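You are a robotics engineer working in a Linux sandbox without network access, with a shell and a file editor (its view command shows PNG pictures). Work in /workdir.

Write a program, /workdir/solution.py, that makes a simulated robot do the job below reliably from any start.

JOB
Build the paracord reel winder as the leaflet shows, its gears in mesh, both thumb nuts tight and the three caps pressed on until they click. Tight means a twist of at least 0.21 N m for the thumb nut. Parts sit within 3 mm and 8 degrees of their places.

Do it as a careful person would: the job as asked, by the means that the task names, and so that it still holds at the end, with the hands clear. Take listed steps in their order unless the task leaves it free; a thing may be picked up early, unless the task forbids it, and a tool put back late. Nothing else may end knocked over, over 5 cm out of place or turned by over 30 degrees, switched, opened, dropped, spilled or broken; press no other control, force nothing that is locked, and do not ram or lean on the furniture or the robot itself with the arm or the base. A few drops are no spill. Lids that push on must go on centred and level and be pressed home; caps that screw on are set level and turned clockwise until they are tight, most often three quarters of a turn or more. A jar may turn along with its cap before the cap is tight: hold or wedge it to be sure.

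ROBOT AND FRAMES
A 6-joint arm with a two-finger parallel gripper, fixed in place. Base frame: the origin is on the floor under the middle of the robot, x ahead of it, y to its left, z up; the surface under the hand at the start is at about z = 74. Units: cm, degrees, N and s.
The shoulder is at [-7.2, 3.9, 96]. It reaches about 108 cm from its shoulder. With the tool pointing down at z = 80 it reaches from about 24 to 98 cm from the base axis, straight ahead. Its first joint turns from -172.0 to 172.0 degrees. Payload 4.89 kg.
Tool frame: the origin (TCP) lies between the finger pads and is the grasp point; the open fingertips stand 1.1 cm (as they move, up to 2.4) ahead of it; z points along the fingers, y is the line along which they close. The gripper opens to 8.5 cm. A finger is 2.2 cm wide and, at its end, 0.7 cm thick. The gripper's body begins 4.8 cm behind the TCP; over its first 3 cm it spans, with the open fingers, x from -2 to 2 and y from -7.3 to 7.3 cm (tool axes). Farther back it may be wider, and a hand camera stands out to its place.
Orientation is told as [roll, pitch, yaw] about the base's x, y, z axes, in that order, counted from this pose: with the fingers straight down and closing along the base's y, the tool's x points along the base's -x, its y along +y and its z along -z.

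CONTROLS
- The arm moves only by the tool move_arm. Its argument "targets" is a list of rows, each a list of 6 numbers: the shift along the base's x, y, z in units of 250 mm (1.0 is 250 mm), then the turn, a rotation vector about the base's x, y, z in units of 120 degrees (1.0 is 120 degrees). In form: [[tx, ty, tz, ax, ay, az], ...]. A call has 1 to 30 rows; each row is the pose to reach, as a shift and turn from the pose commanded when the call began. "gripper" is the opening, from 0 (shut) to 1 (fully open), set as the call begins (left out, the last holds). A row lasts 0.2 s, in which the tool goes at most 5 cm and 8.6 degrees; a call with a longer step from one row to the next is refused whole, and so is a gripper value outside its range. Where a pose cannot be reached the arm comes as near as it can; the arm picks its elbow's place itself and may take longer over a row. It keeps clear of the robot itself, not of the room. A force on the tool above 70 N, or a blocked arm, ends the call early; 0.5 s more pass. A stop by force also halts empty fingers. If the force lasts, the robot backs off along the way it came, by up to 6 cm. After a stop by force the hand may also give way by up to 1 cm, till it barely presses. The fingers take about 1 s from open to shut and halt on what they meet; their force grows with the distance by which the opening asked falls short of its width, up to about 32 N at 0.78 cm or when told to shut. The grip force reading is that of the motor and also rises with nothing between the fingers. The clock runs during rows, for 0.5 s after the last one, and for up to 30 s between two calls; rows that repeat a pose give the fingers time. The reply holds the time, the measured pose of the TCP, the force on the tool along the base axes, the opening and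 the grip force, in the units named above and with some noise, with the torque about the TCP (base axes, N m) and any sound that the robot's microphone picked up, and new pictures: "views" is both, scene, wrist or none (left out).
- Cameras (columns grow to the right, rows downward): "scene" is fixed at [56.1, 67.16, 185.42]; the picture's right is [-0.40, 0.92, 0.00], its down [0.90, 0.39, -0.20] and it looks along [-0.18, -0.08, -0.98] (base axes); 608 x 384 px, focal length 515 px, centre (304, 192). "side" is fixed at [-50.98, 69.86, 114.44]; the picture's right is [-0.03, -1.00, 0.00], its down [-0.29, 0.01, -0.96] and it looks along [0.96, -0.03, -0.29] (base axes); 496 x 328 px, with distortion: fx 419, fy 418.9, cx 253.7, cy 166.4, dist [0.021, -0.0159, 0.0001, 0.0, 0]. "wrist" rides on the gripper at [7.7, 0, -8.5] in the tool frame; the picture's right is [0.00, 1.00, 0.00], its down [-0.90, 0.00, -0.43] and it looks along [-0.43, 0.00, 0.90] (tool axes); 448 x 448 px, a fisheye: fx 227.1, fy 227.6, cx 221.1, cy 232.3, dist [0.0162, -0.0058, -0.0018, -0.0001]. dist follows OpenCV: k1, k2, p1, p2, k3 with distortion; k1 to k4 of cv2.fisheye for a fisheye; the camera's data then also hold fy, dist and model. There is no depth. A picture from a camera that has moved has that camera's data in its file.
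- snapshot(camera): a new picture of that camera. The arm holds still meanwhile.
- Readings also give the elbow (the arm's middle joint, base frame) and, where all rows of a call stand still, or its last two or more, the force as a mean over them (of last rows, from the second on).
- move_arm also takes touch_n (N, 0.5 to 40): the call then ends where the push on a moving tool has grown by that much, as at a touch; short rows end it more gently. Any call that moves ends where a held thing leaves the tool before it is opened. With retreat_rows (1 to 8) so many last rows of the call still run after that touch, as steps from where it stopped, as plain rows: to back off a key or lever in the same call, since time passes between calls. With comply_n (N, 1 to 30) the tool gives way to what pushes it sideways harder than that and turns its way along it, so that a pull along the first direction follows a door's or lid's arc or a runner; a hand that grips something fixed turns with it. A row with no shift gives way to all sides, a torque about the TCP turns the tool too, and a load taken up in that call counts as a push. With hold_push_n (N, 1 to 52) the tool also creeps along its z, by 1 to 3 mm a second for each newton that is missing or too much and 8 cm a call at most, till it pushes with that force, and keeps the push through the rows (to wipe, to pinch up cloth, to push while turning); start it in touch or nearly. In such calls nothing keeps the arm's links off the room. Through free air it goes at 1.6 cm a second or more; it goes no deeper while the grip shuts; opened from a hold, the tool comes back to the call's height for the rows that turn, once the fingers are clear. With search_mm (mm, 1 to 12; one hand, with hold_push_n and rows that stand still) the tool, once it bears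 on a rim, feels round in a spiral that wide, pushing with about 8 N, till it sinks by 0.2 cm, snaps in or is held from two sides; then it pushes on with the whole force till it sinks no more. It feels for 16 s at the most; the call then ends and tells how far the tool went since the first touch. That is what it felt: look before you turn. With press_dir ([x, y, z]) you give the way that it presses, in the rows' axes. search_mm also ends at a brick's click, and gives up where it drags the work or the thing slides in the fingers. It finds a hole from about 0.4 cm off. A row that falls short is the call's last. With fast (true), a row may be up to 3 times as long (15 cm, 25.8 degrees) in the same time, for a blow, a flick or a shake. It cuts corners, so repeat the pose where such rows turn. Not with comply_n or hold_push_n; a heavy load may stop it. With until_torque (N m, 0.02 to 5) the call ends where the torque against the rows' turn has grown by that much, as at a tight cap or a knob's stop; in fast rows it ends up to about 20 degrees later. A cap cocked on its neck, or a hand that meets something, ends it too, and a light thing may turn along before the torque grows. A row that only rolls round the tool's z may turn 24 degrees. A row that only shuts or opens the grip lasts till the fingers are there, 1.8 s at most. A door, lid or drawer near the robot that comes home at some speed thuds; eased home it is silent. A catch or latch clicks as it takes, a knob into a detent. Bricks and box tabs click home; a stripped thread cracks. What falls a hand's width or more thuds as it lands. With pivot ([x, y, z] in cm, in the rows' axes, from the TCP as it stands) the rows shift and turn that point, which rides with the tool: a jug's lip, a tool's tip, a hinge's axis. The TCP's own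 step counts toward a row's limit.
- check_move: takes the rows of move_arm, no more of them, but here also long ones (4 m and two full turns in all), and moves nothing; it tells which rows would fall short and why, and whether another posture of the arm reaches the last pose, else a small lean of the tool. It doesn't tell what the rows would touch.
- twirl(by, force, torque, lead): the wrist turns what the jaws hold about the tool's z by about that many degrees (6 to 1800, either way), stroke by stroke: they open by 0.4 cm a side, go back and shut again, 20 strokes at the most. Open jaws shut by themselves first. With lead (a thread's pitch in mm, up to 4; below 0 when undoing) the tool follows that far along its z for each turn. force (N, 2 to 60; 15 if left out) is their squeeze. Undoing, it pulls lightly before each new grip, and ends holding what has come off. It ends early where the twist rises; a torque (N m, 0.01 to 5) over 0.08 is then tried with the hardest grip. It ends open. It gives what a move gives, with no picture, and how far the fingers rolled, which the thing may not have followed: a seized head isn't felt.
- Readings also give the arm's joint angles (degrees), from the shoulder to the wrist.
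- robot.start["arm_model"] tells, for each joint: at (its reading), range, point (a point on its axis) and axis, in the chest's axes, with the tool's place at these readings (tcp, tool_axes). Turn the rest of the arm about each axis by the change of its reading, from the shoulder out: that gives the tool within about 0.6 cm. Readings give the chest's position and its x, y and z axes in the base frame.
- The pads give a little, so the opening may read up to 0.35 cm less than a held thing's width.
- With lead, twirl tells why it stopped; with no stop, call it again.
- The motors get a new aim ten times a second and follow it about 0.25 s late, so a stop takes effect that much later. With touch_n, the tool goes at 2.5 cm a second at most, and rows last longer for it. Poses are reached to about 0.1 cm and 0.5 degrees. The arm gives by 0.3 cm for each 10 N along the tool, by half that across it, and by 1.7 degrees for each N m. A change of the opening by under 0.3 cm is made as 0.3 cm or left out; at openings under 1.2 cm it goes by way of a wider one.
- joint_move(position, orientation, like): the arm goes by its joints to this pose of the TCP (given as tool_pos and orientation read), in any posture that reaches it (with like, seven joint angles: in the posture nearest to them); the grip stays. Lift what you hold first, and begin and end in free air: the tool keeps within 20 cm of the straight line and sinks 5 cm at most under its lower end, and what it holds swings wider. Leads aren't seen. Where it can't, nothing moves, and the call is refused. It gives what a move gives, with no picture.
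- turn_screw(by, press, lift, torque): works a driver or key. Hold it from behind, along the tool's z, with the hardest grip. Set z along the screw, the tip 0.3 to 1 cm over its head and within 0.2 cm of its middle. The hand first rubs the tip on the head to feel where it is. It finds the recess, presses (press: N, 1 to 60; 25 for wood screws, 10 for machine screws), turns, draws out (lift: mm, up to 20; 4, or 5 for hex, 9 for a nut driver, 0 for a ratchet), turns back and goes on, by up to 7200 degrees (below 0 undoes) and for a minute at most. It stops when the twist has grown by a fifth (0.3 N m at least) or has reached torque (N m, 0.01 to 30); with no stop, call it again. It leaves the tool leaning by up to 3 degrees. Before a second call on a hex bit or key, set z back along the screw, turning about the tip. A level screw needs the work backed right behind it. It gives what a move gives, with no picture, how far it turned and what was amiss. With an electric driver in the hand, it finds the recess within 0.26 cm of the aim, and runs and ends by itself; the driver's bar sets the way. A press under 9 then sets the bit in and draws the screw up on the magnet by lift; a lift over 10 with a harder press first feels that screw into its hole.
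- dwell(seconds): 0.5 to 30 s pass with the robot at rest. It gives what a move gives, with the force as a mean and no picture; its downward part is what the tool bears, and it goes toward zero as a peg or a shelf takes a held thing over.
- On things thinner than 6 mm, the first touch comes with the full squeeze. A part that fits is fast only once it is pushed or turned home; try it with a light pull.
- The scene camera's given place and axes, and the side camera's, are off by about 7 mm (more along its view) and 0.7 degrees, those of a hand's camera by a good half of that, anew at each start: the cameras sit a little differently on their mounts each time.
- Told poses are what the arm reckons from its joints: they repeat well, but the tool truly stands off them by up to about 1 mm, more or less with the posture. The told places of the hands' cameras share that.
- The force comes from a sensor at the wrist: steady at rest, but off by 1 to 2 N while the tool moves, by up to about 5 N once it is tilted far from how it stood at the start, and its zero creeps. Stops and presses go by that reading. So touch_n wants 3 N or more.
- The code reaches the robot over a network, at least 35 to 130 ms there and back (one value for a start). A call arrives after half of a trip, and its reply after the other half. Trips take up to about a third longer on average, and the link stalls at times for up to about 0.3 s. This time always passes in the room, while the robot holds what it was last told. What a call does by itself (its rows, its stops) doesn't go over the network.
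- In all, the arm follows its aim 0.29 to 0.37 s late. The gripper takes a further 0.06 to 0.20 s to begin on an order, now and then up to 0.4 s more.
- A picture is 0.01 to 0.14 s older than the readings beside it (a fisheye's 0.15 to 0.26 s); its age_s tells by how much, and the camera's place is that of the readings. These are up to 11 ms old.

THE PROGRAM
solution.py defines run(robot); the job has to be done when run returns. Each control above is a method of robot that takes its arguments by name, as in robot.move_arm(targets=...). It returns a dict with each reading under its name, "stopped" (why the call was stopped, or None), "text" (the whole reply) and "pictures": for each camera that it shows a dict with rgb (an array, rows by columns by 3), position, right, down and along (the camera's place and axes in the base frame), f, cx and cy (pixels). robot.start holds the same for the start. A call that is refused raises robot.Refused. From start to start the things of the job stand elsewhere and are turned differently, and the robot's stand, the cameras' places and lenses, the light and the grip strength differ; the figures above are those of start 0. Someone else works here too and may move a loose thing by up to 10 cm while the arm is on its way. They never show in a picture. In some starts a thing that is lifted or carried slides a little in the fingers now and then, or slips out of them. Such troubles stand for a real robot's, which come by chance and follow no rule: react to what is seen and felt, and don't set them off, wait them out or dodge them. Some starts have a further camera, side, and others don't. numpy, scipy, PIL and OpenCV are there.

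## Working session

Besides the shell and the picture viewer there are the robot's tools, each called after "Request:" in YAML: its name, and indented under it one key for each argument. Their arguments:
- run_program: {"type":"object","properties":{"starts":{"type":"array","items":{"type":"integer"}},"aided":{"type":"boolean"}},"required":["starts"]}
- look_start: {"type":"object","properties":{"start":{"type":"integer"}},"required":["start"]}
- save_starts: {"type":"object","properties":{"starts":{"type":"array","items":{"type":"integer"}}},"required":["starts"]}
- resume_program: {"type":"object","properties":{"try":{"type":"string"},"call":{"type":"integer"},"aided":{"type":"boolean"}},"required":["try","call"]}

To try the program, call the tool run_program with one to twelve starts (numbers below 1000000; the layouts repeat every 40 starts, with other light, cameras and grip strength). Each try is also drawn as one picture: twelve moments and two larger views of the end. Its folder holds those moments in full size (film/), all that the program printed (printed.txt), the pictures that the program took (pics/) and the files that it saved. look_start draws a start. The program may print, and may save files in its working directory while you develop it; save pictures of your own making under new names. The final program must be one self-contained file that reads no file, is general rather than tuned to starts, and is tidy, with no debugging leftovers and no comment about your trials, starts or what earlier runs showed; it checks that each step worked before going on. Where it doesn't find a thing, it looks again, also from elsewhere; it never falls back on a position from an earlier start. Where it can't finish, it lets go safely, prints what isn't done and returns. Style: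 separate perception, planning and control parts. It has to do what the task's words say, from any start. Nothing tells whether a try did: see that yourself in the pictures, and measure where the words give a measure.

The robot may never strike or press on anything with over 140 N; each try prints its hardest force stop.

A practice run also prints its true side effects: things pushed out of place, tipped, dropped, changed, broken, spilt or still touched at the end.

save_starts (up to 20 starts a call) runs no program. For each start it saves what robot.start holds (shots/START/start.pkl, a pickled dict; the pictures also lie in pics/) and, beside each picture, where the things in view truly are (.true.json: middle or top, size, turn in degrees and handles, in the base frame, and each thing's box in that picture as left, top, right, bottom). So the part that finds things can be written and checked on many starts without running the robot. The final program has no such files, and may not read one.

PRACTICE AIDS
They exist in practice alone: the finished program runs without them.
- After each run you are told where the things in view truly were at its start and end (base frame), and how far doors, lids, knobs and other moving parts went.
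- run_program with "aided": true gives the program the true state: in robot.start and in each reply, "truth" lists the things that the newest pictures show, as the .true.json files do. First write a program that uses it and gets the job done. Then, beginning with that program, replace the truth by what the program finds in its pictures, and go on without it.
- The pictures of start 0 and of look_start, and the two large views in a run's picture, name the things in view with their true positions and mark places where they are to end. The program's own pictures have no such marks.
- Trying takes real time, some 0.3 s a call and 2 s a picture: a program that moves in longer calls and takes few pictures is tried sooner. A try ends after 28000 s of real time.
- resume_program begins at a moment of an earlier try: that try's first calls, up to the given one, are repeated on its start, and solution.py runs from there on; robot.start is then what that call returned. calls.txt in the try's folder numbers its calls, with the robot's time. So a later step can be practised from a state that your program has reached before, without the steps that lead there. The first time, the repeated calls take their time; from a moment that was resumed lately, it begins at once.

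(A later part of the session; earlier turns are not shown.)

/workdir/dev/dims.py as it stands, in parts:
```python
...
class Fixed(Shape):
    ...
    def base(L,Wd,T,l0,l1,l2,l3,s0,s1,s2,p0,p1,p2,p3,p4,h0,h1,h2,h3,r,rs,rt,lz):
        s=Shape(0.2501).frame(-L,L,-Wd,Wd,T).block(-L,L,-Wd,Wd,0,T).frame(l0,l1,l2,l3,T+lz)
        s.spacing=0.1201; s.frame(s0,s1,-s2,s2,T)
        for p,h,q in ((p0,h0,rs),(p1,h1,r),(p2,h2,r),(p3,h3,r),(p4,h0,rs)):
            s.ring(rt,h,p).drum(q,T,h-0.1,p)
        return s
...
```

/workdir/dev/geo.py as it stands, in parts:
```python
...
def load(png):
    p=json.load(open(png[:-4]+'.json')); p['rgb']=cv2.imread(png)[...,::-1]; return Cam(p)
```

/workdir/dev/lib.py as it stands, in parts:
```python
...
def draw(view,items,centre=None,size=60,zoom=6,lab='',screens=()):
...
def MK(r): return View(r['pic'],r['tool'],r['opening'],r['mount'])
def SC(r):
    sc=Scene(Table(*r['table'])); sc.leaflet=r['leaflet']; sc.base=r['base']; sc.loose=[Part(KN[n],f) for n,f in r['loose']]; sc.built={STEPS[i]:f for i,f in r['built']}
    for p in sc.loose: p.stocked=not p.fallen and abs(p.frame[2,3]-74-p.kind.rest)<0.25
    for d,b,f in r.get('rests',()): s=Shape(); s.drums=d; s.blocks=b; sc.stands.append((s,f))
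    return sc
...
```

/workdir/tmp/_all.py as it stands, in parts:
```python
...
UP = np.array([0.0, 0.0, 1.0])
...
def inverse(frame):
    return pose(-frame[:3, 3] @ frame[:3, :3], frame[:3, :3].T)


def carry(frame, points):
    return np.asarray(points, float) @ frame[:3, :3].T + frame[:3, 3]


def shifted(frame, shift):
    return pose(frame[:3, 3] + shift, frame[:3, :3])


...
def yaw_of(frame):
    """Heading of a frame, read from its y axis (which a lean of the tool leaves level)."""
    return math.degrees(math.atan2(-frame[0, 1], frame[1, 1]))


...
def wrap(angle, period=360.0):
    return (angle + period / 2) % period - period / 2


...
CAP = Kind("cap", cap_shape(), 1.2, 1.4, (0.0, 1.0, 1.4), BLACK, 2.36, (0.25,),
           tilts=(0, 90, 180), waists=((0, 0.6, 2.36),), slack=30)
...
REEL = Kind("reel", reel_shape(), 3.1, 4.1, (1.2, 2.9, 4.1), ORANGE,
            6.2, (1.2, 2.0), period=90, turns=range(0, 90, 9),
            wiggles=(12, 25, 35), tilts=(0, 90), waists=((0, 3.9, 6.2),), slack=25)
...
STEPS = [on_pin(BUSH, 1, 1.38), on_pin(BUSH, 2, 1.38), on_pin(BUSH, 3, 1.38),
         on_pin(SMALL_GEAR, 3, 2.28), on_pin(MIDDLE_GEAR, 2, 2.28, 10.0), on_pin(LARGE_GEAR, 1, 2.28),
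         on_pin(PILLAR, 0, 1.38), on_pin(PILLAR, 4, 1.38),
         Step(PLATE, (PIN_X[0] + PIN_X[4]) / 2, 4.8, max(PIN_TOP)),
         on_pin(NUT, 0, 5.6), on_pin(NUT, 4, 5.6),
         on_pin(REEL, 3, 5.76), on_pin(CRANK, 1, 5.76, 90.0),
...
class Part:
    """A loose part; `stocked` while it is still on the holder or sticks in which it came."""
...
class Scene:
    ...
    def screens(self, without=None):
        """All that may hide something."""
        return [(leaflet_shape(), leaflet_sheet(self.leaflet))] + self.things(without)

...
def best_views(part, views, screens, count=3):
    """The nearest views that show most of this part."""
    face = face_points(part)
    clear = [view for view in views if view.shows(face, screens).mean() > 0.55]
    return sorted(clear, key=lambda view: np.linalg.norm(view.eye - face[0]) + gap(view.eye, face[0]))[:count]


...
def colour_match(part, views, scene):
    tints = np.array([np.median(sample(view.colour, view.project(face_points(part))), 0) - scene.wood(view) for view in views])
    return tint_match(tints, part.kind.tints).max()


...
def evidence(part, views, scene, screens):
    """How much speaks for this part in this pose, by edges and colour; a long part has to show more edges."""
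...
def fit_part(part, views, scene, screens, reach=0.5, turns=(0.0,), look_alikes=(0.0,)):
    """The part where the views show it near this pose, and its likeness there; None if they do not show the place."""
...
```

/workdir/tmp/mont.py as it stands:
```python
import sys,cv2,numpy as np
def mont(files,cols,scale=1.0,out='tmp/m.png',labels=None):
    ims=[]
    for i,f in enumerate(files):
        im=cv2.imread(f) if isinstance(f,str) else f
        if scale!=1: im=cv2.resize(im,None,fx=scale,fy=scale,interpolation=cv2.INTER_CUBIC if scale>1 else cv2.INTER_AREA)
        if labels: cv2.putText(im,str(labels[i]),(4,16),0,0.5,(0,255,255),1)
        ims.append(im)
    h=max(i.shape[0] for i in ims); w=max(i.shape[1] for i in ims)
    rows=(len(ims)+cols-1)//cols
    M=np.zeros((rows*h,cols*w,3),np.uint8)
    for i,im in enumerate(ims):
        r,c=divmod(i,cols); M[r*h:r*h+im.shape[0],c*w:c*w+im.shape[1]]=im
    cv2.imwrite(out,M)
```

Request:
run_program:
  starts: [149,150,151,152,153,154,155,156,157,158,159,160]

```text
start 149: the program ran to its end; ended at 978 s after 389 calls; force stops 0; side effects: none; picture: runs/047_start149/film.png
truly, at the start (base frame, cm): winder base middle [49.5, 57.8, 79.4], turned -44.0 degrees; shaft bush middle [14.7, 59.3, 74.4], turned -106.0 degrees; large gear middle [32.0, 70.7, 76.3], turned -107.0 degrees; shaft bush middle [24.1, 75.4, 74.4], turned -155.0 degrees; middle gear middle [12.7, 76.0, 75.2], turned -134.0 degrees; shaft bush middle [34.2, 79.8, 74.4], turned 157.0 degrees; small gear middle [28.9, 55.5, 76.3], turned -62.0 degrees; pillar middle [34.4, 53.4, 75.7], turned 144.0 degrees; pillar middle [18.5, 66.0, 75.7], turned -47.0 degrees; bridge plate middle [35.3, 39.8, 75.6], turned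 -43.0 degrees; crank middle [49.6, 25.0, 76.0], turned -73.0 degrees; winder reel middle [66.0, 29.1, 76.0], turned 14.0 degrees; cord guide middle [71.8, 39.2, 78.9], turned -70.0 degrees; shaft cap middle [65.9, 17.8, 74.7], turned 72.0 degrees; shaft cap middle [59.1, 33.9, 74.7], turned 44.0 degrees; shaft cap middle [62.3, 42.9, 74.7], turned 59.0 degrees
truly, at the end (base frame, cm): winder base middle [49.5, 57.8, 79.4], turned -44.0 degrees; shaft bush middle [48.4, 58.9, 75.8], turned -110.0 degrees; large gear middle [44.2, 62.9, 78.6], turned -135.0 degrees; shaft bush middle [44.3, 62.8, 75.8], turned -159.0 degrees; middle gear middle [48.4, 58.9, 77.5], turned -134.0 degrees; shaft bush middle [51.7, 55.6, 75.8], turned 150.0 degrees; small gear middle [51.7, 55.7, 78.6], turned -45.0 degrees; pillar middle [40.2, 66.8, 77.1], turned 139.0 degrees; pillar middle [56.3, 51.2, 77.1], turned -52.0 degrees; bridge plate middle [48.3, 59.0, 79.2], turned -44.0 degrees; crank middle [43.1, 61.7, 81.8], turned 45.0 degrees; winder reel middle [51.7, 55.7, 81.8], turned 45.0 degrees; cord guide middle [59.2, 48.3, 78.8], turned -43.0 degrees; shaft cap middle [51.7, 55.7, 84.7], turned 97.0 degrees; shaft cap middle [48.4, 58.9, 80.7], turned 39.0 degrees; shaft cap middle [44.2, 62.9, 82.1], turned 55.0 degrees
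grip 26.8 done 17 sim 978 real 653 calls 389

start 150: the program ran to its end; ended at 969 s after 393 calls; force stops 0; side effects: none; picture: runs/047_start150/film.png
truly, at the start (base frame, cm): winder base middle [40.6, 56.1, 79.4], turned -37.0 degrees; shaft bush middle [3.8, 72.1, 74.4], turned 74.0 degrees; large gear middle [23.4, 70.8, 76.3], turned -42.0 degrees; shaft bush middle [24.2, 54.1, 74.4], turned 54.0 degrees; middle gear middle [15.5, 78.1, 75.2], turned -138.0 degrees; shaft bush middle [21.6, 60.3, 74.4], turned 155.0 degrees; small gear middle [28.6, 94.9, 76.3], turned 140.0 degrees; pillar middle [-3.3, 71.3, 75.7], turned -170.0 degrees; pillar middle [15.8, 59.9, 75.7], turned 118.0 degrees; bridge plate middle [27.0, 40.4, 75.6], turned -37.0 degrees; crank middle [51.7, 13.9, 76.0], turned 72.0 degrees; winder reel middle [59.0, 35.7, 76.0], turned 128.0 degrees; cord guide middle [70.6, 41.5, 78.9], turned -38.0 degrees; shaft cap middle [33.8, 46.9, 74.7], turned 45.0 degrees; shaft cap middle [49.0, 36.7, 74.7], turned 115.0 degrees; shaft cap middle [38.0, 41.3, 74.7], turned 34.0 degrees
truly, at the end (base frame, cm): winder base middle [40.6, 56.1, 79.4], turned -37.0 degrees; shaft bush middle [34.7, 60.6, 75.8], turned 77.0 degrees; large gear middle [34.8, 60.6, 78.6], turned -37.0 degrees; shaft bush middle [39.4, 57.1, 75.8], turned 57.0 degrees; middle gear middle [39.3, 57.1, 77.5], turned -149.0 degrees; shaft bush middle [43.0, 54.4, 75.8], turned 148.0 degrees; small gear middle [43.0, 54.3, 78.6], turned 148.0 degrees; pillar middle [48.1, 50.5, 77.1], turned -167.0 degrees; pillar middle [30.2, 64.0, 77.1], turned 120.0 degrees; bridge plate middle [39.2, 57.3, 79.2], turned -37.0 degrees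; crank middle [33.7, 59.3, 81.8], turned 53.0 degrees; winder reel middle [43.0, 54.3, 81.8], turned 149.0 degrees; cord guide middle [51.3, 48.1, 78.8], turned -37.0 degrees; shaft cap middle [34.7, 60.6, 82.1], turned 48.0 degrees; shaft cap middle [39.3, 57.1, 80.7], turned 118.0 degrees; shaft cap middle [43.0, 54.3, 84.7], turned 37.0 degrees
grip 21.7 done 17 sim 969 real 664 calls 393 rub_round; rub_round

start 151: the program ran to its end; ended at 965 s after 383 calls; force stops 0; side effects: none; picture: runs/047_start151/film.png
truly, at the start (base frame, cm): winder base middle [46.5, 52.8, 79.4], turned -49.0 degrees; shaft bush middle [28.5, 88.5, 74.4], turned 122.0 degrees; large gear middle [21.5, 66.9, 76.3], turned 58.0 degrees; shaft bush middle [27.5, 54.8, 74.4], turned 56.0 degrees; middle gear middle [5.4, 68.2, 75.2], turned -150.0 degrees; shaft bush middle [31.7, 75.8, 74.4], turned 87.0 degrees; small gear middle [35.2, 47.0, 76.3], turned -8.0 degrees; pillar middle [12.5, 62.1, 75.7], turned -101.0 degrees; pillar middle [16.5, 53.0, 75.7], turned -84.0 degrees; bridge plate middle [32.9, 35.8, 75.6], turned -48.0 degrees; crank middle [41.4, 39.2, 76.0], turned -45.0 degrees; winder reel middle [49.1, 18.4, 76.0], turned 48.0 degrees; cord guide middle [74.0, 26.1, 78.9], turned -38.0 degrees; shaft cap middle [58.0, 34.6, 74.7], turned -59.0 degrees; shaft cap middle [59.4, 17.7, 74.7], turned -113.0 degrees; shaft cap middle [60.4, 24.4, 74.7], turned -100.0 degrees
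truly, at the end (base frame, cm): winder base middle [46.5, 52.8, 79.4], turned -49.0 degrees; shaft bush middle [48.4, 50.6, 75.8], turned 123.0 degrees; large gear middle [41.6, 58.4, 78.6], turned 41.0 degrees; shaft bush middle [45.4, 54.0, 75.8], turned 58.0 degrees; middle gear middle [45.5, 54.0, 77.5], turned -159.0 degrees; shaft bush middle [41.6, 58.4, 75.8], turned 88.0 degrees; small gear middle [48.4, 50.6, 78.6], turned -50.0 degrees; pillar middle [38.0, 62.6, 77.1], turned -100.0 degrees; pillar middle [52.7, 45.7, 77.1], turned -82.0 degrees; bridge plate middle [45.3, 54.2, 79.2], turned -49.0 degrees; crank middle [40.5, 57.3, 81.8], turned 41.0 degrees; winder reel middle [48.4, 50.6, 81.8], turned 42.0 degrees; cord guide middle [55.3, 42.7, 78.8], turned -49.0 degrees; shaft cap middle [41.6, 58.4, 82.1], turned -57.0 degrees; shaft cap middle [48.4, 50.6, 84.7], turned -112.0 degrees; shaft cap middle [45.4, 54.0, 80.7], turned -102.0 degrees
grip 28.4 done 17 sim 965 real 669 calls 383

start 152: the program ran to its end; ended at 1215 s after 456 calls; force stops 0; side effects: none; picture: runs/047_start152/film.png
truly, at the start (base frame, cm): winder base middle [51.1, 52.5, 79.4], turned 140.0 degrees; shaft bush middle [40.9, 50.3, 74.4], turned 168.0 degrees; large gear middle [35.8, 72.0, 76.3], turned 171.0 degrees; shaft bush middle [22.9, 54.3, 74.4], turned -104.0 degrees; middle gear middle [15.8, 73.6, 75.2], turned -154.0 degrees; shaft bush middle [19.3, 67.6, 74.4], turned -130.0 degrees; small gear middle [24.3, 64.3, 76.3], turned -100.0 degrees; pillar middle [30.1, 56.0, 75.7], turned 69.0 degrees; pillar middle [27.4, 86.6, 75.7], turned -78.0 degrees; bridge plate middle [40.3, 41.3, 75.6], turned -39.0 degrees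; crank middle [65.7, 19.8, 76.0], turned 11.0 degrees; winder reel middle [52.9, 28.7, 76.0], turned 135.0 degrees; cord guide middle [69.6, 31.0, 78.9], turned -49.0 degrees; shaft cap middle [57.3, 11.6, 74.7], turned -86.0 degrees; shaft cap middle [62.4, 33.6, 74.7], turned 69.0 degrees; shaft cap middle [41.5, 28.6, 74.7], turned 19.0 degrees
truly, at the end (base frame, cm): winder base middle [51.1, 52.6, 79.4], turned 140.0 degrees; shaft bush middle [56.7, 47.9, 75.8], turned 169.0 degrees; large gear middle [56.8, 47.9, 78.6], turned 141.0 degrees; shaft bush middle [52.4, 51.5, 75.8], turned -103.0 degrees; middle gear middle [52.4, 51.6, 77.5], turned -150.0 degrees; shaft bush middle [48.9, 54.5, 75.8], turned -136.0 degrees; small gear middle [48.9, 54.5, 78.6], turned -129.0 degrees; pillar middle [61.1, 44.3, 77.1], turned 69.0 degrees; pillar middle [43.9, 58.6, 77.1], turned 9.0 degrees; bridge plate middle [52.5, 51.5, 79.2], turned 140.0 degrees; crank middle [57.8, 49.1, 81.8], turned -129.0 degrees; winder reel middle [48.8, 54.5, 81.8], turned 141.0 degrees; cord guide middle [40.8, 61.1, 78.8], turned -42.0 degrees; shaft cap middle [48.8, 54.5, 84.7], turned -87.0 degrees; shaft cap middle [52.3, 51.5, 80.7], turned 69.0 degrees; shaft cap middle [56.8, 47.8, 82.1], turned 19.0 degrees
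grip 30.9 done 17 sim 1215 real 791 calls 456 part has slipped#70; bush0; part has slipped#154; pillar90; set_down; pillar0

start 153: the program ran to its end; ended at 1075 s after 418 calls; force stops 0; side effects: none; picture: runs/047_start153/film.png
truly, at the start (base frame, cm): winder base middle [70.4, 30.0, 79.4], turned -85.0 degrees; shaft bush middle [59.1, 27.5, 74.4], turned 85.0 degrees; large gear middle [87.9, 49.1, 76.3], turned 64.0 degrees; shaft bush middle [45.4, 53.8, 74.4], turned -22.0 degrees; middle gear middle [48.9, 46.5, 75.2], turned -103.0 degrees; shaft bush middle [53.3, 12.1, 74.4], turned 17.0 degrees; small gear middle [69.8, 51.1, 76.3], turned -92.0 degrees; pillar middle [47.2, 34.8, 75.7], turned -52.0 degrees; pillar middle [55.1, 26.3, 75.7], turned 50.0 degrees; bridge plate middle [46.9, 17.6, 75.6], turned -85.0 degrees; crank middle [58.6, 13.7, 76.0], turned -96.0 degrees; winder reel middle [63.0, 2.6, 76.0], turned -11.0 degrees; cord guide middle [68.7, -17.0, 78.9], turned -125.0 degrees; shaft cap middle [63.2, -7.2, 74.7], turned -65.0 degrees; shaft cap middle [68.8, -7.3, 74.7], turned -30.0 degrees; shaft cap middle [54.8, 1.8, 74.7], turned 171.0 degrees
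truly, at the end (base frame, cm): winder base middle [70.3, 29.9, 79.4], turned -85.0 degrees; shaft bush middle [70.2, 31.5, 75.8], turned 90.0 degrees; large gear middle [69.7, 37.3, 78.6], turned 95.0 degrees; shaft bush middle [69.7, 37.3, 75.8], turned -18.0 degrees; middle gear middle [70.2, 31.5, 77.5], turned -95.0 degrees; shaft bush middle [70.6, 26.9, 75.8], turned 9.0 degrees; small gear middle [70.6, 26.9, 78.6], turned -85.0 degrees; pillar middle [71.2, 20.6, 77.1], turned -47.0 degrees; pillar middle [69.2, 42.9, 77.1], turned 55.0 degrees; bridge plate middle [70.2, 31.6, 79.2], turned -85.0 degrees; crank middle [68.1, 37.1, 81.8], turned 5.0 degrees; winder reel middle [70.6, 26.9, 81.8], turned 3.0 degrees; cord guide middle [71.6, 16.5, 78.8], turned -85.0 degrees; shaft cap middle [70.2, 31.5, 80.7], turned -60.0 degrees; shaft cap middle [70.6, 27.0, 84.7], turned -25.0 degrees; shaft cap middle [69.7, 37.3, 82.1], turned 176.0 degrees
grip 41.4 done 17 sim 1074 real 721 calls 418 crank0; part has slipped#148; bridge0

start 154: the program ran to its end; ended at 1064 s after 408 calls; force stops 0; side effects: none; picture: runs/047_start154/film.png
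truly, at the start (base frame, cm): winder base middle [58.8, 60.0, 79.4], turned -49.0 degrees; shaft bush middle [29.5, 64.7, 74.4], turned 97.0 degrees; large gear middle [20.1, 72.9, 76.3], turned -53.0 degrees; shaft bush middle [43.2, 74.0, 74.4], turned 48.0 degrees; middle gear middle [37.2, 79.6, 75.2], turned 42.0 degrees; shaft bush middle [31.7, 74.7, 74.4], turned -157.0 degrees; small gear middle [36.5, 62.1, 76.3], turned 108.0 degrees; pillar middle [22.0, 80.8, 75.7], turned -69.0 degrees; pillar middle [47.2, 58.6, 75.7], turned -118.0 degrees; bridge plate middle [41.5, 46.0, 75.6], turned -49.0 degrees; crank middle [50.9, 50.4, 76.0], turned -46.0 degrees; winder reel middle [74.3, 44.2, 76.0], turned -37.0 degrees; cord guide middle [89.7, 43.7, 78.9], turned -81.0 degrees; shaft cap middle [80.5, 36.5, 74.7], turned -168.0 degrees; shaft cap middle [79.8, 27.2, 74.7], turned 25.0 degrees; shaft cap middle [58.1, 28.5, 74.7], turned -80.0 degrees
truly, at the end (base frame, cm): winder base middle [58.8, 60.1, 79.4], turned -49.0 degrees; shaft bush middle [54.0, 65.6, 75.8], turned 98.0 degrees; large gear middle [54.0, 65.6, 78.6], turned -49.0 degrees; shaft bush middle [60.8, 57.8, 75.8], turned 53.0 degrees; middle gear middle [57.8, 61.2, 77.5], turned 41.0 degrees; shaft bush middle [57.8, 61.3, 75.8], turned -155.0 degrees; small gear middle [60.8, 57.8, 78.6], turned 132.0 degrees; pillar middle [50.3, 69.8, 77.1], turned -68.0 degrees; pillar middle [65.1, 53.0, 77.1], turned -117.0 degrees; bridge plate middle [57.7, 61.4, 79.2], turned -49.0 degrees; crank middle [52.8, 64.5, 81.8], turned 41.0 degrees; winder reel middle [60.9, 57.8, 81.8], turned -49.0 degrees; cord guide middle [67.6, 49.9, 78.8], turned -49.0 degrees; shaft cap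 middle [57.8, 61.3, 80.7], turned -168.0 degrees; shaft cap middle [60.8, 57.8, 84.7], turned 36.0 degrees; shaft cap middle [54.0, 65.6, 82.1], turned -79.0 degrees
grip 34.2 done 17 sim 1064 real 704 calls 408 bush0

start 155: the program ran to its end; ended at 1201 s after 453 calls; force stops 0; side effects: none; picture: runs/047_start155/film.png
truly, at the start (base frame, cm): winder base middle [53.1, 47.5, 79.4], turned -44.0 degrees; shaft bush middle [22.8, 63.6, 74.4], turned -83.0 degrees; large gear middle [32.5, 48.1, 76.3], turned -77.0 degrees; shaft bush middle [24.4, 41.4, 74.4], turned -166.0 degrees; middle gear middle [17.8, 49.4, 75.2], turned 58.0 degrees; shaft bush middle [28.0, 65.7, 74.4], turned -75.0 degrees; small gear middle [24.7, 77.0, 76.3], turned -113.0 degrees; pillar middle [8.0, 57.7, 75.7], turned 178.0 degrees; pillar middle [38.7, 77.7, 75.7], turned 7.0 degrees; bridge plate middle [40.2, 27.8, 75.6], turned -47.0 degrees; crank middle [50.9, 33.4, 76.0], turned 88.0 degrees; winder reel middle [61.5, 24.5, 76.0], turned 14.0 degrees; cord guide middle [75.3, 21.8, 78.9], turned -66.0 degrees; shaft cap middle [69.5, 14.1, 74.7], turned -88.0 degrees; shaft cap middle [80.7, 37.4, 74.7], turned 37.0 degrees; shaft cap middle [58.0, 11.1, 74.7], turned -12.0 degrees
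truly, at the end (base frame, cm): winder base middle [53.1, 47.5, 79.4], turned -44.0 degrees; shaft bush middle [52.0, 48.6, 75.8], turned -88.0 degrees; large gear middle [47.8, 52.7, 78.6], turned -44.0 degrees; shaft bush middle [55.2, 45.4, 75.8], turned -169.0 degrees; middle gear middle [52.0, 48.6, 77.5], turned 66.0 degrees; shaft bush middle [47.8, 52.7, 75.8], turned -80.0 degrees; small gear middle [55.3, 45.4, 78.6], turned -134.0 degrees; pillar middle [59.9, 40.9, 77.1], turned 173.0 degrees; pillar middle [43.9, 56.6, 77.1], turned 3.0 degrees; bridge plate middle [51.8, 48.7, 79.2], turned -44.0 degrees; crank middle [46.7, 51.5, 81.8], turned 46.0 degrees; winder reel middle [55.3, 45.5, 81.8], turned 45.0 degrees; cord guide middle [62.7, 38.2, 78.8], turned -44.0 degrees; shaft cap middle [55.2, 45.4, 84.7], turned -93.0 degrees; shaft cap middle [52.0, 48.6, 80.7], turned 3.0 degrees; shaft cap middle [47.8, 52.6, 82.1], turned -110.0 degrees
grip 36.0 done 17 sim 1201 real 791 calls 453 part has slipped#341; cap90; set_down; cap90; set_down; cap0

start 156: the program ran to its end; ended at 1115 s after 430 calls; force stops 0; side effects: none; picture: runs/047_start156/film.png
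truly, at the start (base frame, cm): winder base middle [54.0, 48.5, 79.4], turned -35.0 degrees; shaft bush middle [25.5, 69.0, 74.4], turned -140.0 degrees; large gear middle [39.7, 82.0, 76.3], turned 22.0 degrees; shaft bush middle [20.5, 70.1, 74.4], turned 46.0 degrees; middle gear middle [17.2, 64.3, 75.2], turned 27.0 degrees; shaft bush middle [23.6, 59.9, 74.4], turned 14.0 degrees; small gear middle [18.6, 51.8, 76.3], turned 82.0 degrees; pillar middle [28.2, 57.8, 75.7], turned 89.0 degrees; pillar middle [28.8, 52.8, 75.7], turned 106.0 degrees; bridge plate middle [39.3, 37.1, 75.6], turned -45.0 degrees; crank middle [37.5, 67.9, 76.0], turned -70.0 degrees; winder reel middle [78.1, 25.0, 76.0], turned -61.0 degrees; cord guide middle [72.8, 35.4, 78.9], turned -31.0 degrees; shaft cap middle [54.4, 31.1, 74.7], turned -85.0 degrees; shaft cap middle [63.3, 24.1, 74.7], turned -41.0 degrees; shaft cap middle [39.3, 48.2, 74.7], turned 37.0 degrees
truly, at the end (base frame, cm): winder base middle [54.0, 48.5, 79.4], turned -35.0 degrees; shaft bush middle [52.8, 49.4, 75.8], turned -136.0 degrees; large gear middle [48.0, 52.8, 78.6], turned 54.0 degrees; shaft bush middle [56.5, 46.7, 75.8], turned 65.0 degrees; middle gear middle [52.8, 49.4, 77.5], turned 35.0 degrees; shaft bush middle [48.0, 52.8, 75.8], turned 18.0 degrees; small gear middle [56.4, 46.7, 78.6], turned 55.0 degrees; pillar middle [61.7, 43.1, 77.1], turned 94.0 degrees; pillar middle [43.4, 55.9, 77.1], turned 111.0 degrees; bridge plate middle [52.6, 49.5, 79.2], turned -35.0 degrees; crank middle [47.1, 51.4, 81.8], turned 54.0 degrees; winder reel middle [56.4, 46.7, 81.8], turned -35.0 degrees; cord guide middle [65.0, 40.8, 78.8], turned -35.0 degrees; shaft cap middle [52.7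, 49.4, 80.7], turned -80.0 degrees; shaft cap middle [56.5, 46.7, 84.7], turned -36.0 degrees; shaft cap middle [48.0, 52.7, 82.1], turned 42.0 degrees
grip 38.6 done 17 sim 1115 real 783 calls 430 large0

start 157: the program ran to its end; ended at 3607 s after 1120 calls; force stops 0; side effects: none; picture: runs/047_start157/film.png
truly, at the start (base frame, cm): winder base middle [60.2, 59.3, 79.4], turned -48.0 degrees; shaft bush middle [28.0, 73.8, 74.4], turned 171.0 degrees; large gear middle [24.6, 65.9, 76.3], turned 123.0 degrees; shaft bush middle [34.5, 64.3, 74.4], turned 122.0 degrees; middle gear middle [30.6, 81.5, 75.2], turned -65.0 degrees; shaft bush middle [21.1, 77.7, 74.4], turned -99.0 degrees; small gear middle [44.8, 89.2, 76.3], turned -142.0 degrees; pillar middle [39.5, 80.4, 75.7], turned -172.0 degrees; pillar middle [43.2, 60.3, 75.7], turned 40.0 degrees; bridge plate middle [44.7, 46.4, 75.6], turned -45.0 degrees; crank middle [51.0, 52.3, 76.0], turned -174.0 degrees; winder reel middle [74.9, 30.9, 76.0], turned -12.0 degrees; cord guide middle [84.0, 35.4, 78.9], turned -59.0 degrees; shaft cap middle [54.0, 31.0, 74.7], turned 50.0 degrees; shaft cap middle [60.3, 42.5, 74.7], turned 3.0 degrees; shaft cap middle [79.3, 24.5, 74.7], turned -156.0 degrees
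truly, at the end (base frame, cm): winder base middle [60.2, 59.3, 79.4], turned -48.0 degrees; shaft bush middle [59.2, 60.5, 75.8], turned 172.0 degrees; large gear middle [55.3, 64.8, 78.6], turned 132.0 degrees; shaft bush middle [55.3, 64.8, 75.8], turned 123.0 degrees; middle gear middle [59.2, 60.4, 77.5], turned -58.0 degrees; shaft bush middle [62.3, 57.1, 75.8], turned -103.0 degrees; small gear middle [62.3, 57.0, 78.6], turned -138.0 degrees; pillar middle [51.5, 68.9, 77.1], turned -170.0 degrees; pillar middle [66.5, 52.2, 77.1], turned 42.0 degrees; bridge plate middle [59.1, 60.6, 79.2], turned -48.0 degrees; crank middle [54.1, 63.7, 81.8], turned 42.0 degrees; winder reel middle [62.3, 57.0, 81.8], turned -48.0 degrees; cord guide middle [84.0, 35.4, 78.9], turned -59.0 degrees; shaft cap middle [55.3, 64.7, 82.1], turned 52.0 degrees; shaft cap middle [59.1, 60.5, 80.8], turned 41.0 degrees; shaft cap middle [60.8, 33.7, 74.7], turned -144.0 degrees
Stopped because the cap does not go into its place. Not fitted: cap, cap, cord guide.
grip 26.0 done 14 sim 3607 real 2917 calls 1120 round; cap does not go into its place#841; set_down; cap0; feel_round; feel_round; cap does not go into its place#875; set_down; cap0; feel_round; feel_round; cap does not go into its place#910; set_down; cap0; feel_round; feel_round; cap does not go into its place#943; set_down; cap0; feel_round; feel_round; cap does not go into its place#977; set_down; cap0; feel_round; feel_round; cap does not go into its place#1011; set_down; cap0; feel_round; feel_round; cap does not go into its place#1045; set_down; cap0; feel_round; feel_round; cap does not go into its place#1078; set_down; cap0; feel_round; feel_round; cap does not go into its place#1112; cap does not go into its place#1112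; set_down

start 158: the program ran to its end; ended at 993 s after 389 calls; force stops 0; side effects: none; picture: runs/047_start158/film.png
truly, at the start (base frame, cm): winder base middle [56.7, 61.1, 79.4], turned -51.0 degrees; shaft bush middle [46.4, 54.7, 74.4], turned -92.0 degrees; large gear middle [23.6, 65.0, 76.3], turned 41.0 degrees; shaft bush middle [38.9, 71.2, 74.4], turned -124.0 degrees; middle gear middle [26.9, 75.8, 75.2], turned 49.0 degrees; shaft bush middle [37.1, 80.8, 74.4], turned 57.0 degrees; small gear middle [46.6, 95.0, 76.3], turned -16.0 degrees; pillar middle [31.3, 83.4, 75.7], turned -117.0 degrees; pillar middle [42.7, 77.2, 75.7], turned 2.0 degrees; bridge plate middle [43.2, 46.7, 75.6], turned -53.0 degrees; crank middle [55.4, 48.8, 76.0], turned -38.0 degrees; winder reel middle [72.4, 24.4, 76.0], turned -139.0 degrees; cord guide middle [84.7, 36.0, 78.9], turned -49.0 degrees; shaft cap middle [59.1, 34.9, 74.7], turned 125.0 degrees; shaft cap middle [77.8, 43.8, 74.7], turned 19.0 degrees; shaft cap middle [68.2, 41.9, 74.7], turned 162.0 degrees
truly, at the end (base frame, cm): winder base middle [56.7, 61.1, 79.4], turned -51.0 degrees; shaft bush middle [58.6, 58.8, 75.8], turned -95.0 degrees; large gear middle [52.0, 66.8, 78.6], turned 39.0 degrees; shaft bush middle [52.0, 66.8, 75.8], turned -125.0 degrees; middle gear middle [55.7, 62.3, 77.5], turned 40.0 degrees; shaft bush middle [55.7, 62.3, 75.8], turned 57.0 degrees; small gear middle [58.6, 58.8, 78.6], turned -51.0 degrees; pillar middle [62.6, 53.8, 77.1], turned -118.0 degrees; pillar middle [48.5, 71.1, 77.1], turned 1.0 degrees; bridge plate middle [55.6, 62.5, 79.2], turned -51.0 degrees; crank middle [50.8, 65.8, 81.8], turned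 39.0 degrees; winder reel middle [58.6, 58.9, 81.8], turned -141.0 degrees; cord guide middle [65.3, 50.7, 78.8], turned 129.0 degrees; shaft cap middle [58.6, 58.8, 84.7], turned 124.0 degrees; shaft cap middle [55.7, 62.3, 80.7], turned 18.0 degrees; shaft cap middle [52.0, 66.8, 82.1], turned 161.0 degrees
grip 33.4 done 17 sim 992 real 673 calls 389

start 159: the program ran to its end; ended at 990 s after 390 calls; force stops 0; side effects: none; picture: runs/047_start159/film.png
truly, at the start (base frame, cm): winder base middle [50.1, 52.7, 79.4], turned -45.0 degrees; shaft bush middle [29.1, 64.8, 74.4], turned -57.0 degrees; large gear middle [23.2, 72.3, 76.3], turned -74.0 degrees; shaft bush middle [13.4, 63.1, 74.4], turned -4.0 degrees; middle gear middle [6.2, 66.1, 75.2], turned 105.0 degrees; shaft bush middle [34.6, 62.9, 74.4], turned -120.0 degrees; small gear middle [13.6, 75.1, 76.3], turned -137.0 degrees; pillar middle [45.3, 68.3, 75.7], turned -64.0 degrees; pillar middle [30.4, 86.3, 75.7], turned 76.0 degrees; bridge plate middle [31.4, 48.9, 75.6], turned -33.0 degrees; crank middle [39.2, 71.7, 76.0], turned -28.0 degrees; winder reel middle [56.0, 19.9, 76.0], turned 118.0 degrees; cord guide middle [64.7, 32.1, 78.9], turned -54.0 degrees; shaft cap middle [66.0, 22.8, 74.7], turned 160.0 degrees; shaft cap middle [70.1, 37.5, 74.7], turned 8.0 degrees; shaft cap middle [73.2, 28.7, 74.7], turned -162.0 degrees
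truly, at the end (base frame, cm): winder base middle [50.1, 52.7, 79.4], turned -45.0 degrees; shaft bush middle [44.9, 57.8, 75.8], turned -61.0 degrees; large gear middle [44.9, 57.8, 78.6], turned -45.0 degrees; shaft bush middle [49.0, 53.8, 75.8], turned 1.0 degrees; middle gear middle [49.0, 53.7, 77.5], turned 106.0 degrees; shaft bush middle [52.2, 50.6, 75.8], turned -131.0 degrees; small gear middle [52.2, 50.6, 78.6], turned -135.0 degrees; pillar middle [56.8, 46.1, 77.1], turned -65.0 degrees; pillar middle [40.9, 61.8, 77.1], turned 81.0 degrees; bridge plate middle [48.9, 53.9, 79.2], turned -45.0 degrees; crank middle [43.7, 56.7, 81.8], turned 45.0 degrees; winder reel middle [52.2, 50.6, 81.8], turned 134.0 degrees; cord guide middle [59.6, 43.2, 78.8], turned -45.0 degrees; shaft cap middle [44.9, 57.8, 82.1], turned 165.0 degrees; shaft cap middle [49.0, 53.8, 80.7], turned 33.0 degrees; shaft cap middle [52.2, 50.6, 84.7], turned -157.0 degrees
grip 32.8 done 17 sim 990 real 661 calls 390

start 160: the program ran to its end; ended at 1128 s after 433 calls; force stops 0; side effects: none; picture: runs/047_start160/film.png
truly, at the start (base frame, cm): winder base middle [41.9, 59.9, 79.4], turned -45.0 degrees; shaft bush middle [19.5, 62.8, 74.4], turned -129.0 degrees; large gear middle [22.3, 80.9, 76.3], turned 123.0 degrees; shaft bush middle [34.0, 84.8, 74.4], turned 54.0 degrees; middle gear middle [25.9, 96.1, 75.2], turned -149.0 degrees; shaft bush middle [15.1, 92.2, 74.4], turned 92.0 degrees; small gear middle [18.1, 71.4, 76.3], turned 90.0 degrees; pillar middle [7.2, 72.3, 75.7], turned 28.0 degrees; pillar middle [30.8, 77.6, 75.7], turned -57.0 degrees; bridge plate middle [20.3, 52.8, 75.6], turned -43.0 degrees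; crank middle [44.5, 41.8, 76.0], turned 15.0 degrees; winder reel middle [63.1, 43.4, 76.0], turned 136.0 degrees; cord guide middle [74.5, 40.7, 78.9], turned -38.0 degrees; shaft cap middle [54.0, 42.2, 74.7], turned 172.0 degrees; shaft cap middle [63.6, 30.5, 74.7], turned 118.0 degrees; shaft cap middle [37.8, 36.6, 74.7], turned -146.0 degrees
truly, at the end (base frame, cm): winder base middle [41.9, 59.9, 79.4], turned -45.0 degrees; shaft bush middle [36.8, 65.1, 75.8], turned -124.0 degrees; large gear middle [36.7, 65.2, 78.6], turned 135.0 degrees; shaft bush middle [40.8, 61.1, 75.8], turned 59.0 degrees; middle gear middle [40.8, 61.1, 77.5], turned 165.0 degrees; shaft bush middle [44.0, 57.8, 75.8], turned 84.0 degrees; small gear middle [44.0, 57.8, 78.6], turned 134.0 degrees; pillar middle [32.7, 69.2, 77.1], turned 33.0 degrees; pillar middle [48.5, 53.2, 77.1], turned -52.0 degrees; bridge plate middle [40.7, 61.2, 79.2], turned -45.0 degrees; crank middle [35.6, 64.0, 81.8], turned 45.0 degrees; winder reel middle [44.0, 57.8, 81.8], turned 135.0 degrees; cord guide middle [51.4, 50.4, 78.8], turned 135.0 degrees; shaft cap middle [36.7, 65.1, 82.1], turned 177.0 degrees; shaft cap middle [44.0, 57.8, 84.7], turned 123.0 degrees; shaft cap middle [40.8, 61.0, 80.7], turned -142.0 degrees
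grip 31.9 done 17 sim 1128 real 760 calls 433 large gear has slid in fingers#109; set_down; large0; fingers did not close on large gear#133; large0
```

```bash
cd /workdir; sed -n '/complete (cap@-7.4)/,$p' runs/047_start157/log.txt | cut -c1-180 | head -64; echo; sed -n '/complete (bush@3.0)/,/complete (small/p' runs/047_start150/log.txt | cut -c1-160
```

```text
   complete (cap@-7.4) -> None t921 #345 F-0.5 w3.40  
   plan_move  -> (cap[60.31 42.48 74.11]/0.0,G[c0.0 lean0 yaw130 o4.4],R[c2.7 [59.28 60.55 80.12]/1.9],True)  
   aim_at  -> True t929 #347 F0.0 w4.40  
   fit_held  -> [-0.08 -0.01  2.61]/130.0  
   take  -> None t937 #351 F-0.8 w2.36  foot[ 12.41 -11.3    1.97] 
   fit_held  -> [0.04 0.   2.61]/130.0  
   refit_base  -> [60.33 59.33 74.11]/-48.1  
   hover  -> [59.27 60.51 80.12]/1.9 t941 #352 F0.0 w2.36  foot[-1.55  0.1   8.71] 
   sink (1.15,10.00,0.20) -> False t945 #354 F-6.0 w2.36 S foot[-1.74  0.03  7.12] 
   give_way () -> None t947 #355 F2.6 w2.36  foot[-2.   -0.06  6.21] 
   sink (0.15,10.00,0.20) -> True t949 #356 F-2.8 w2.36  foot[-2.   -0.07  6.2 ] 
   lower  -> None t949 #356 F-2.8 w2.36  foot[-2.   -0.07  6.2 ] 
   sink (0.80,16.00,0.10) -> True t951 #357 F11.8 w2.36  foot[-1.97 -0.04  6.13] 
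   sink (3.26,32.00,0.15) -> False t965 #363 F3.9 w0.00 S 
   touch  -> 0.63 t965 #363 F3.9 w0.00 S 
  ! sink a move was refused: 45.0 is not a number from 0.5 to 40 #367
   find_threaded  -> (0.00,None)  
   find_fallen  -> (9.56,cap[59.1  60.86 81.11]/-0.0/flip)  
   find_fallen  -> (0.00,None)  
   find_fallen  -> (0.00,None)  
   recognise  -> (0.00,None) t1023 #388 F0.0 w8.48  
   find_fallen  -> (4.64,cap[61.29 52.19 76.64]/54.3/t90)  
   find_fallen  -> (2.12,cap[60.08 50.09 75.29]/152.0/t90)  
   find_fallen  -> (1.56,cap[62.51 53.72 76.64]/-124.5/t90)  
   find_propped  -> (1.73,cap[60.1  50.1  75.19]/154.4/t89)  
   recognise  -> (2.12,cap[60.08 50.09 75.29]/152.0/t90) t1053 #398 F0.0 w8.48  (25s)
   find_fallen  -> (2.22,cap[50.28 65.54 76.64]/41.2/t90)  
   find_fallen  -> (0.00,None)  
   find_fallen  -> (3.71,cap[52.36 64.13 76.64]/152.1/t90)  
   find_propped  -> (3.12,cap[51.79 64.78 76.29]/140.2/t54)  
   recognise  -> (3.71,cap[52.36 64.13 76.64]/152.1/t90) t1096 #409 F0.0 w8.48  (26s)
   find_fallen  -> (6.02,cap[49.19 84.78 75.29]/-40.5/t90)  (29s)
   find_fallen  -> (11.68,cap[51.47 85.91 75.29]/-42.6/t90)  
   find_fallen  -> (0.00,None)  
   find_propped  -> (9.27,cap[51.74 85.57 75.6 ]/-55.5/t123)  
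   recognise  -> (11.68,cap[51.47 85.91 75.29]/-42.6/t90) t1210 #436 F0.0 w8.48  (50s)
   find_fallen  -> (6.70,cap[52.67 85.74 75.29]/156.0/t90)  (26s)
   find_fallen  -> (17.88,cap[54.37 87.47 75.29]/136.0/t90)  
   find_fallen  -> (0.00,None)  
   find_propped  -> (14.68,cap[54.17 87.19 75.14]/136.3/t93)  
   recognise  -> (17.88,cap[54.37 87.47 75.29]/136.0/t90) t1263 #445 F0.0 w8.48  (47s)
   find_fallen  -> (8.74,cap[80.51 21.32 75.29]/-35.9/t90)  
   find_fallen  -> (12.74,cap[80.07 19.7  75.29]/-47.3/t90)  
   find_fallen  -> (0.00,None)  
   find_propped  -> (12.29,cap[79.79 19.94 74.65]/-46.4/t48)  
   recognise  -> (12.74,cap[80.07 19.7  75.29]/-47.3/t90) t1379 #474 F0.0 w8.48  (49s)
   find_fallen  -> (7.69,cap[70.05 11.58 74.11]/-0.0)  (21s)
   find_fallen  -> (11.46,cap[70.28 11.48 74.11]/-0.0)  
   find_fallen  -> (0.00,None)  
   find_propped  -> (9.07,cap[70.89 10.96 74.51]/-10.2/t45)  
   recognise  -> (11.46,cap[70.28 11.48 74.11]/-0.0) t1432 #483 F0.0 w8.48  (39s)
   search (cap[59.27 60.51 80.12]/-48.1,cap@-1.6) -> None t1432 #483 F0.0 w8.48  (300s)
   plan_move  -> (cap[79.42 24.46 74.11]/0.0,G[c3.4 lean20 yaw-40 o4.4],R[c4.2 [59.27 60.51 80.12]/-8.1],True)  
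   aim_at  -> True t1451 #486 F0.0 w4.40  
   fit_held  -> [ 0.62 -0.02  2.83]/-38.1/t160  
   take  -> None t1459 #490 F-0.3 w2.40  foot[38.84 -9.1   1.97] 
   fit_held  -> [0.66 0.   2.82]/-38.1/t160  
   refit_base  -> [60.31 59.3  74.11]/-48.2  
   hover  -> [59.25 60.48 80.12]/-8.2 t1465 #491 F0.0 w2.40  foot[-1.65  0.08  8.35] 
   sink (1.86,10.00,0.20) -> False t1470 #493 F5.0 w2.36 S foot[-1.49  0.06  7.32] 
   give_way () -> None t1472 #494 F7.4 w2.36  foot[-1.46  0.03  7.31] 
   sink (1.25,10.00,0.20) -> False t1474 #495 F3.6 w2.36 S foot[-1.41 -0.    7.29] 
   heard snap #496
   STOP stopped in row 10: it sank and bears again, or is held from two sides; the commanded pose is now the measured  #496 [0.0, 0.01, -0.04]

   complete (bush@3.0) -> None t194 #75 F0.1 w2.76  
   plan_move  -> (small gear[28.62 94.85 74.09]/49.9,G[c3.2 lean20 yaw40 o4.1],R[c0.7 [42.96 54.35 76.37]/52.7],True)  
   aim_at  -> True t203 #77 F0.0 w4.09  
   fit_held  -> [1.2  0.   4.27]/-8.4/t160  
   take  -> None t211 #81 F-0.8 w2.08  foot[-33.04  23.48   2.04] 
   fit_held  -> [1.21 0.   4.27]/-8.9/t160  
   refit_base  -> [40.55 56.13 74.09]/-37.3  
   hover  -> [42.91 54.33 76.37]/52.7 t221 #83 F0.0 w2.08  foot[ 2.95  0.04 12.38] 
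   sink (9.04,10.00,0.20) -> True t234 #86 F3.1 w2.08  foot[3.03 0.04 2.29] 
   lower  -> None t234 #86 F3.1 w2.08  foot[3.03 0.04 2.29] 
   is_seated  -> True  
   complete (small gear@3.0) -> None t239 #89 F-0.0 w3.07  (30s)
```

```bash
cd /workdir && cat > tmp/k2.py <<'EOF'
exec(open('dev/lib.py').read())
R=[r for r in pickle.load(open('runs/047_start157/rec.pkl','rb')) if 343<r['n']<378]
ims=[]
for r in R:
    v=MK(r); sc=SC(r)
    print(r['n'],r['caller'],carry(inverse(sc.base),r['tool'][:3,3]),wrap(yaw_of(r['tool'])-yaw_of(sc.base)),r['opening'])
    if r['n']>=352:
        it=[(REEL.shape,sc.base@STEPS[11].seat)]+([(CAP.shape,v.tool@r['held'])] if r['part'] else [])
        ims.append(draw(v,it,carry(sc.base,(0,0,8.5)),size=100 if r['part'] else 66.67,zoom=2 if r['part'] else 3,lab=str(r['n']))[:400,:400])
ims=[cv2.resize(i,(400,400)) for i in ims][:6]
while len(ims)<6: ims.append(ims[0]*0)
cv2.imwrite('tmp/k1.png',np.vstack([np.hstack(ims[:3]),np.hstack(ims[3:])]))
EOF
OMP_NUM_THREADS=1 python3 tmp/k2.py; sed -n '/complete (thumb nut@9.4)/,/complete (cap@-7/p' runs/047_start157/log.txt | cut -c1-150 | grep "sink\|wiggle\|hover\|plan_move"
```

```text
347 aim_at [ 12.501 -11.3     9.603] 178.1448996200167 4.4
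350 take [ 12.513 -11.271   2.613] 178.1448996200167 2.36
352 hover [-1.557  0.059 11.323] -179.95562397849307 2.36
370 look_at [-7.576  1.261 18.263] 168.23602038090758 8.48
372 look_at [-0.805 -0.188 19.733] 168.4044246549015 8.48
375 look_at [-1.081 -1.471 19.653] -71.96397961909237 8.48
377 look_at [-0.531  1.151 19.643] 48.15321330787708 8.48
   plan_move  -> (reel[74.98 30.93 74.11]/79.7,G[c1.2 lean10 yaw10 o8.2],R[c0.1 [62.31 57.15 79.87]/42.0],True)  
   hover  -> [62.28 57.13 79.87]/41.8 t839 #314 F0.0 w6.12  foot[ 3.02  0.01 12.35] 
   sink (5.55,10.00,0.20) -> True t848 #316 F3.5 w6.12  foot[2.99 0.02 5.79] 
   plan_move  -> (crank[49.56 52.15 74.11]/-173.8,G[c0.0 lean0 yaw156 o5.1],R[c0.9 [55.39 64.83 79.87]/41.8],True)  
   hover  -> [55.42 64.82 79.87]/41.9 t876 #327 F0.0 w3.08  foot[-7.44 -0.15  9.73] 
   sink (2.93,10.00,0.20) -> True t883 #329 F4.2 w3.08  foot[-7.38  0.02  5.8 ] 
   plan_move  -> (cap[54.09 31.06 74.11]/0.0,G[c0.0 lean0 yaw0 o4.4],R[c0.7 [55.42 64.82 81.47]/1.9],True)  
   hover  -> [55.42 64.86 81.47]/1.9 t908 #339 F0.0 w2.40  foot[-7.36 -0.06  9.76] 
   sink (1.10,10.00,0.20) -> True t913 #341 F2.5 w2.40  foot[-7.33 -0.01  7.52] 
   sink (0.80,16.00,0.10) -> True t916 #342 F15.6 w2.40  foot[-7.3  -0.01  7.4 ] 
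```

View /workdir/tmp/k1.png

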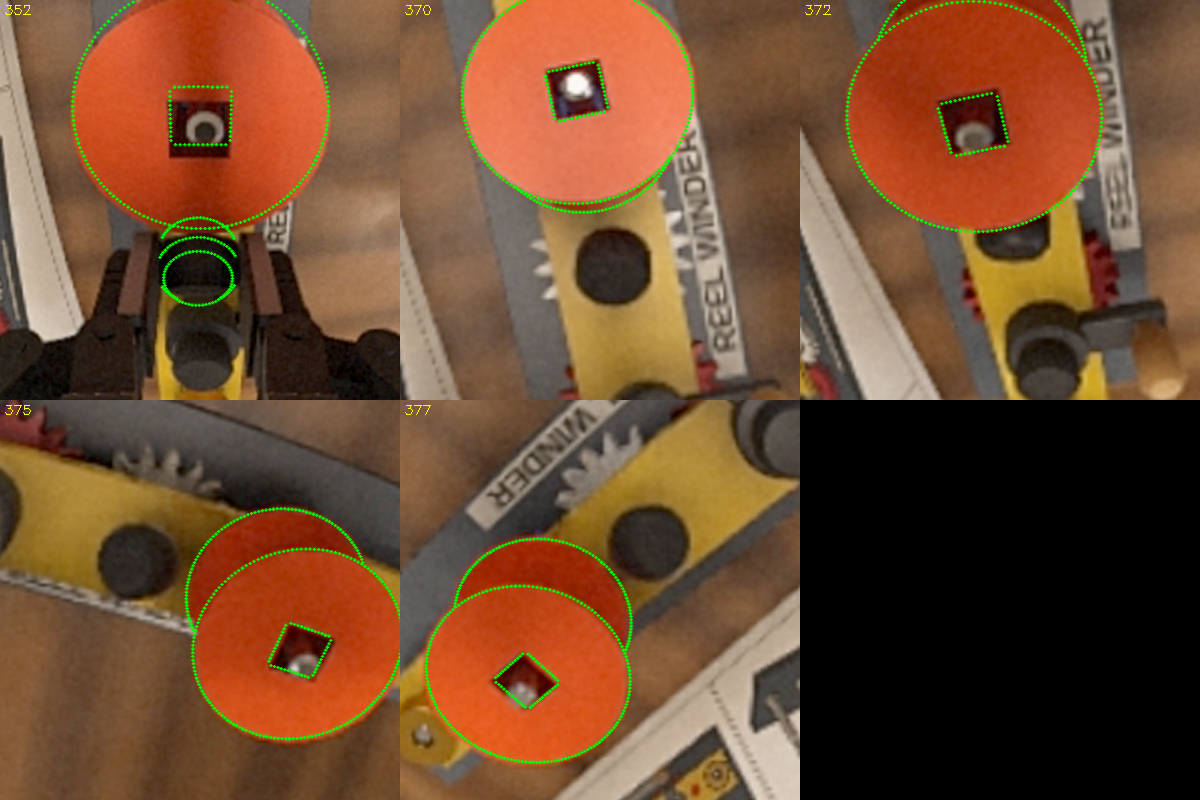

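```bash
cd /workdir && cat > tmp/k3.py <<'EOF'
exec(open('dev/lib.py').read())
R=[r for r in pickle.load(open('runs/047_start157/rec.pkl','rb')) if 368<r['n']<378]
V_=[MK(r) for r in R]; sc=SC(R[0]); st=STEPS[14]; seat=sc.base@st.seat; scr=sc.screens()
for h in np.arange(0,1.3,0.25):
    p,s=fit_part(Part(CAP,shifted(seat,h*UP)),V_,sc,scr,0.1)
    print(h,carry(inverse(seat),p.position),round(s,2),round(evidence(p,V_,sc,scr),1),round(colour_match(p,V_,sc),2),len(best_views(p,V_,scr,4)))
p,s=fit_part(Part(CAP,shifted(seat,0.25*UP)),V_,sc,scr,0.5); print(carry(inverse(seat),p.position),s)
ims=[draw(v,[(CAP.shape,shifted(seat,0.25*UP))],carry(seat,UP),size=30,zoom=5) for v in V_]
cv2.imwrite('tmp/k1.png',np.hstack(ims))
EOF
OMP_NUM_THREADS=1 python3 tmp/k3.py
```

```text
0.0 [-0.412  0.026  0.   ] 0.68 31.6 0.95 4
0.25 [-0.399  0.022  0.25 ] 0.71 39.2 0.95 4
0.5 [-0.402  0.032  0.5  ] 0.69 45.5 0.95 4
0.75 [-0.399  0.026  0.75 ] 0.63 48.6 0.95 4
1.0 [-0.401  0.034  1.   ] 0.58 44.1 0.94 4
1.25 [-0.392 -0.011  1.25 ] 0.54 26.1 0.93 4
[-0.401  0.022  0.25 ] 0.7116098596538849
```

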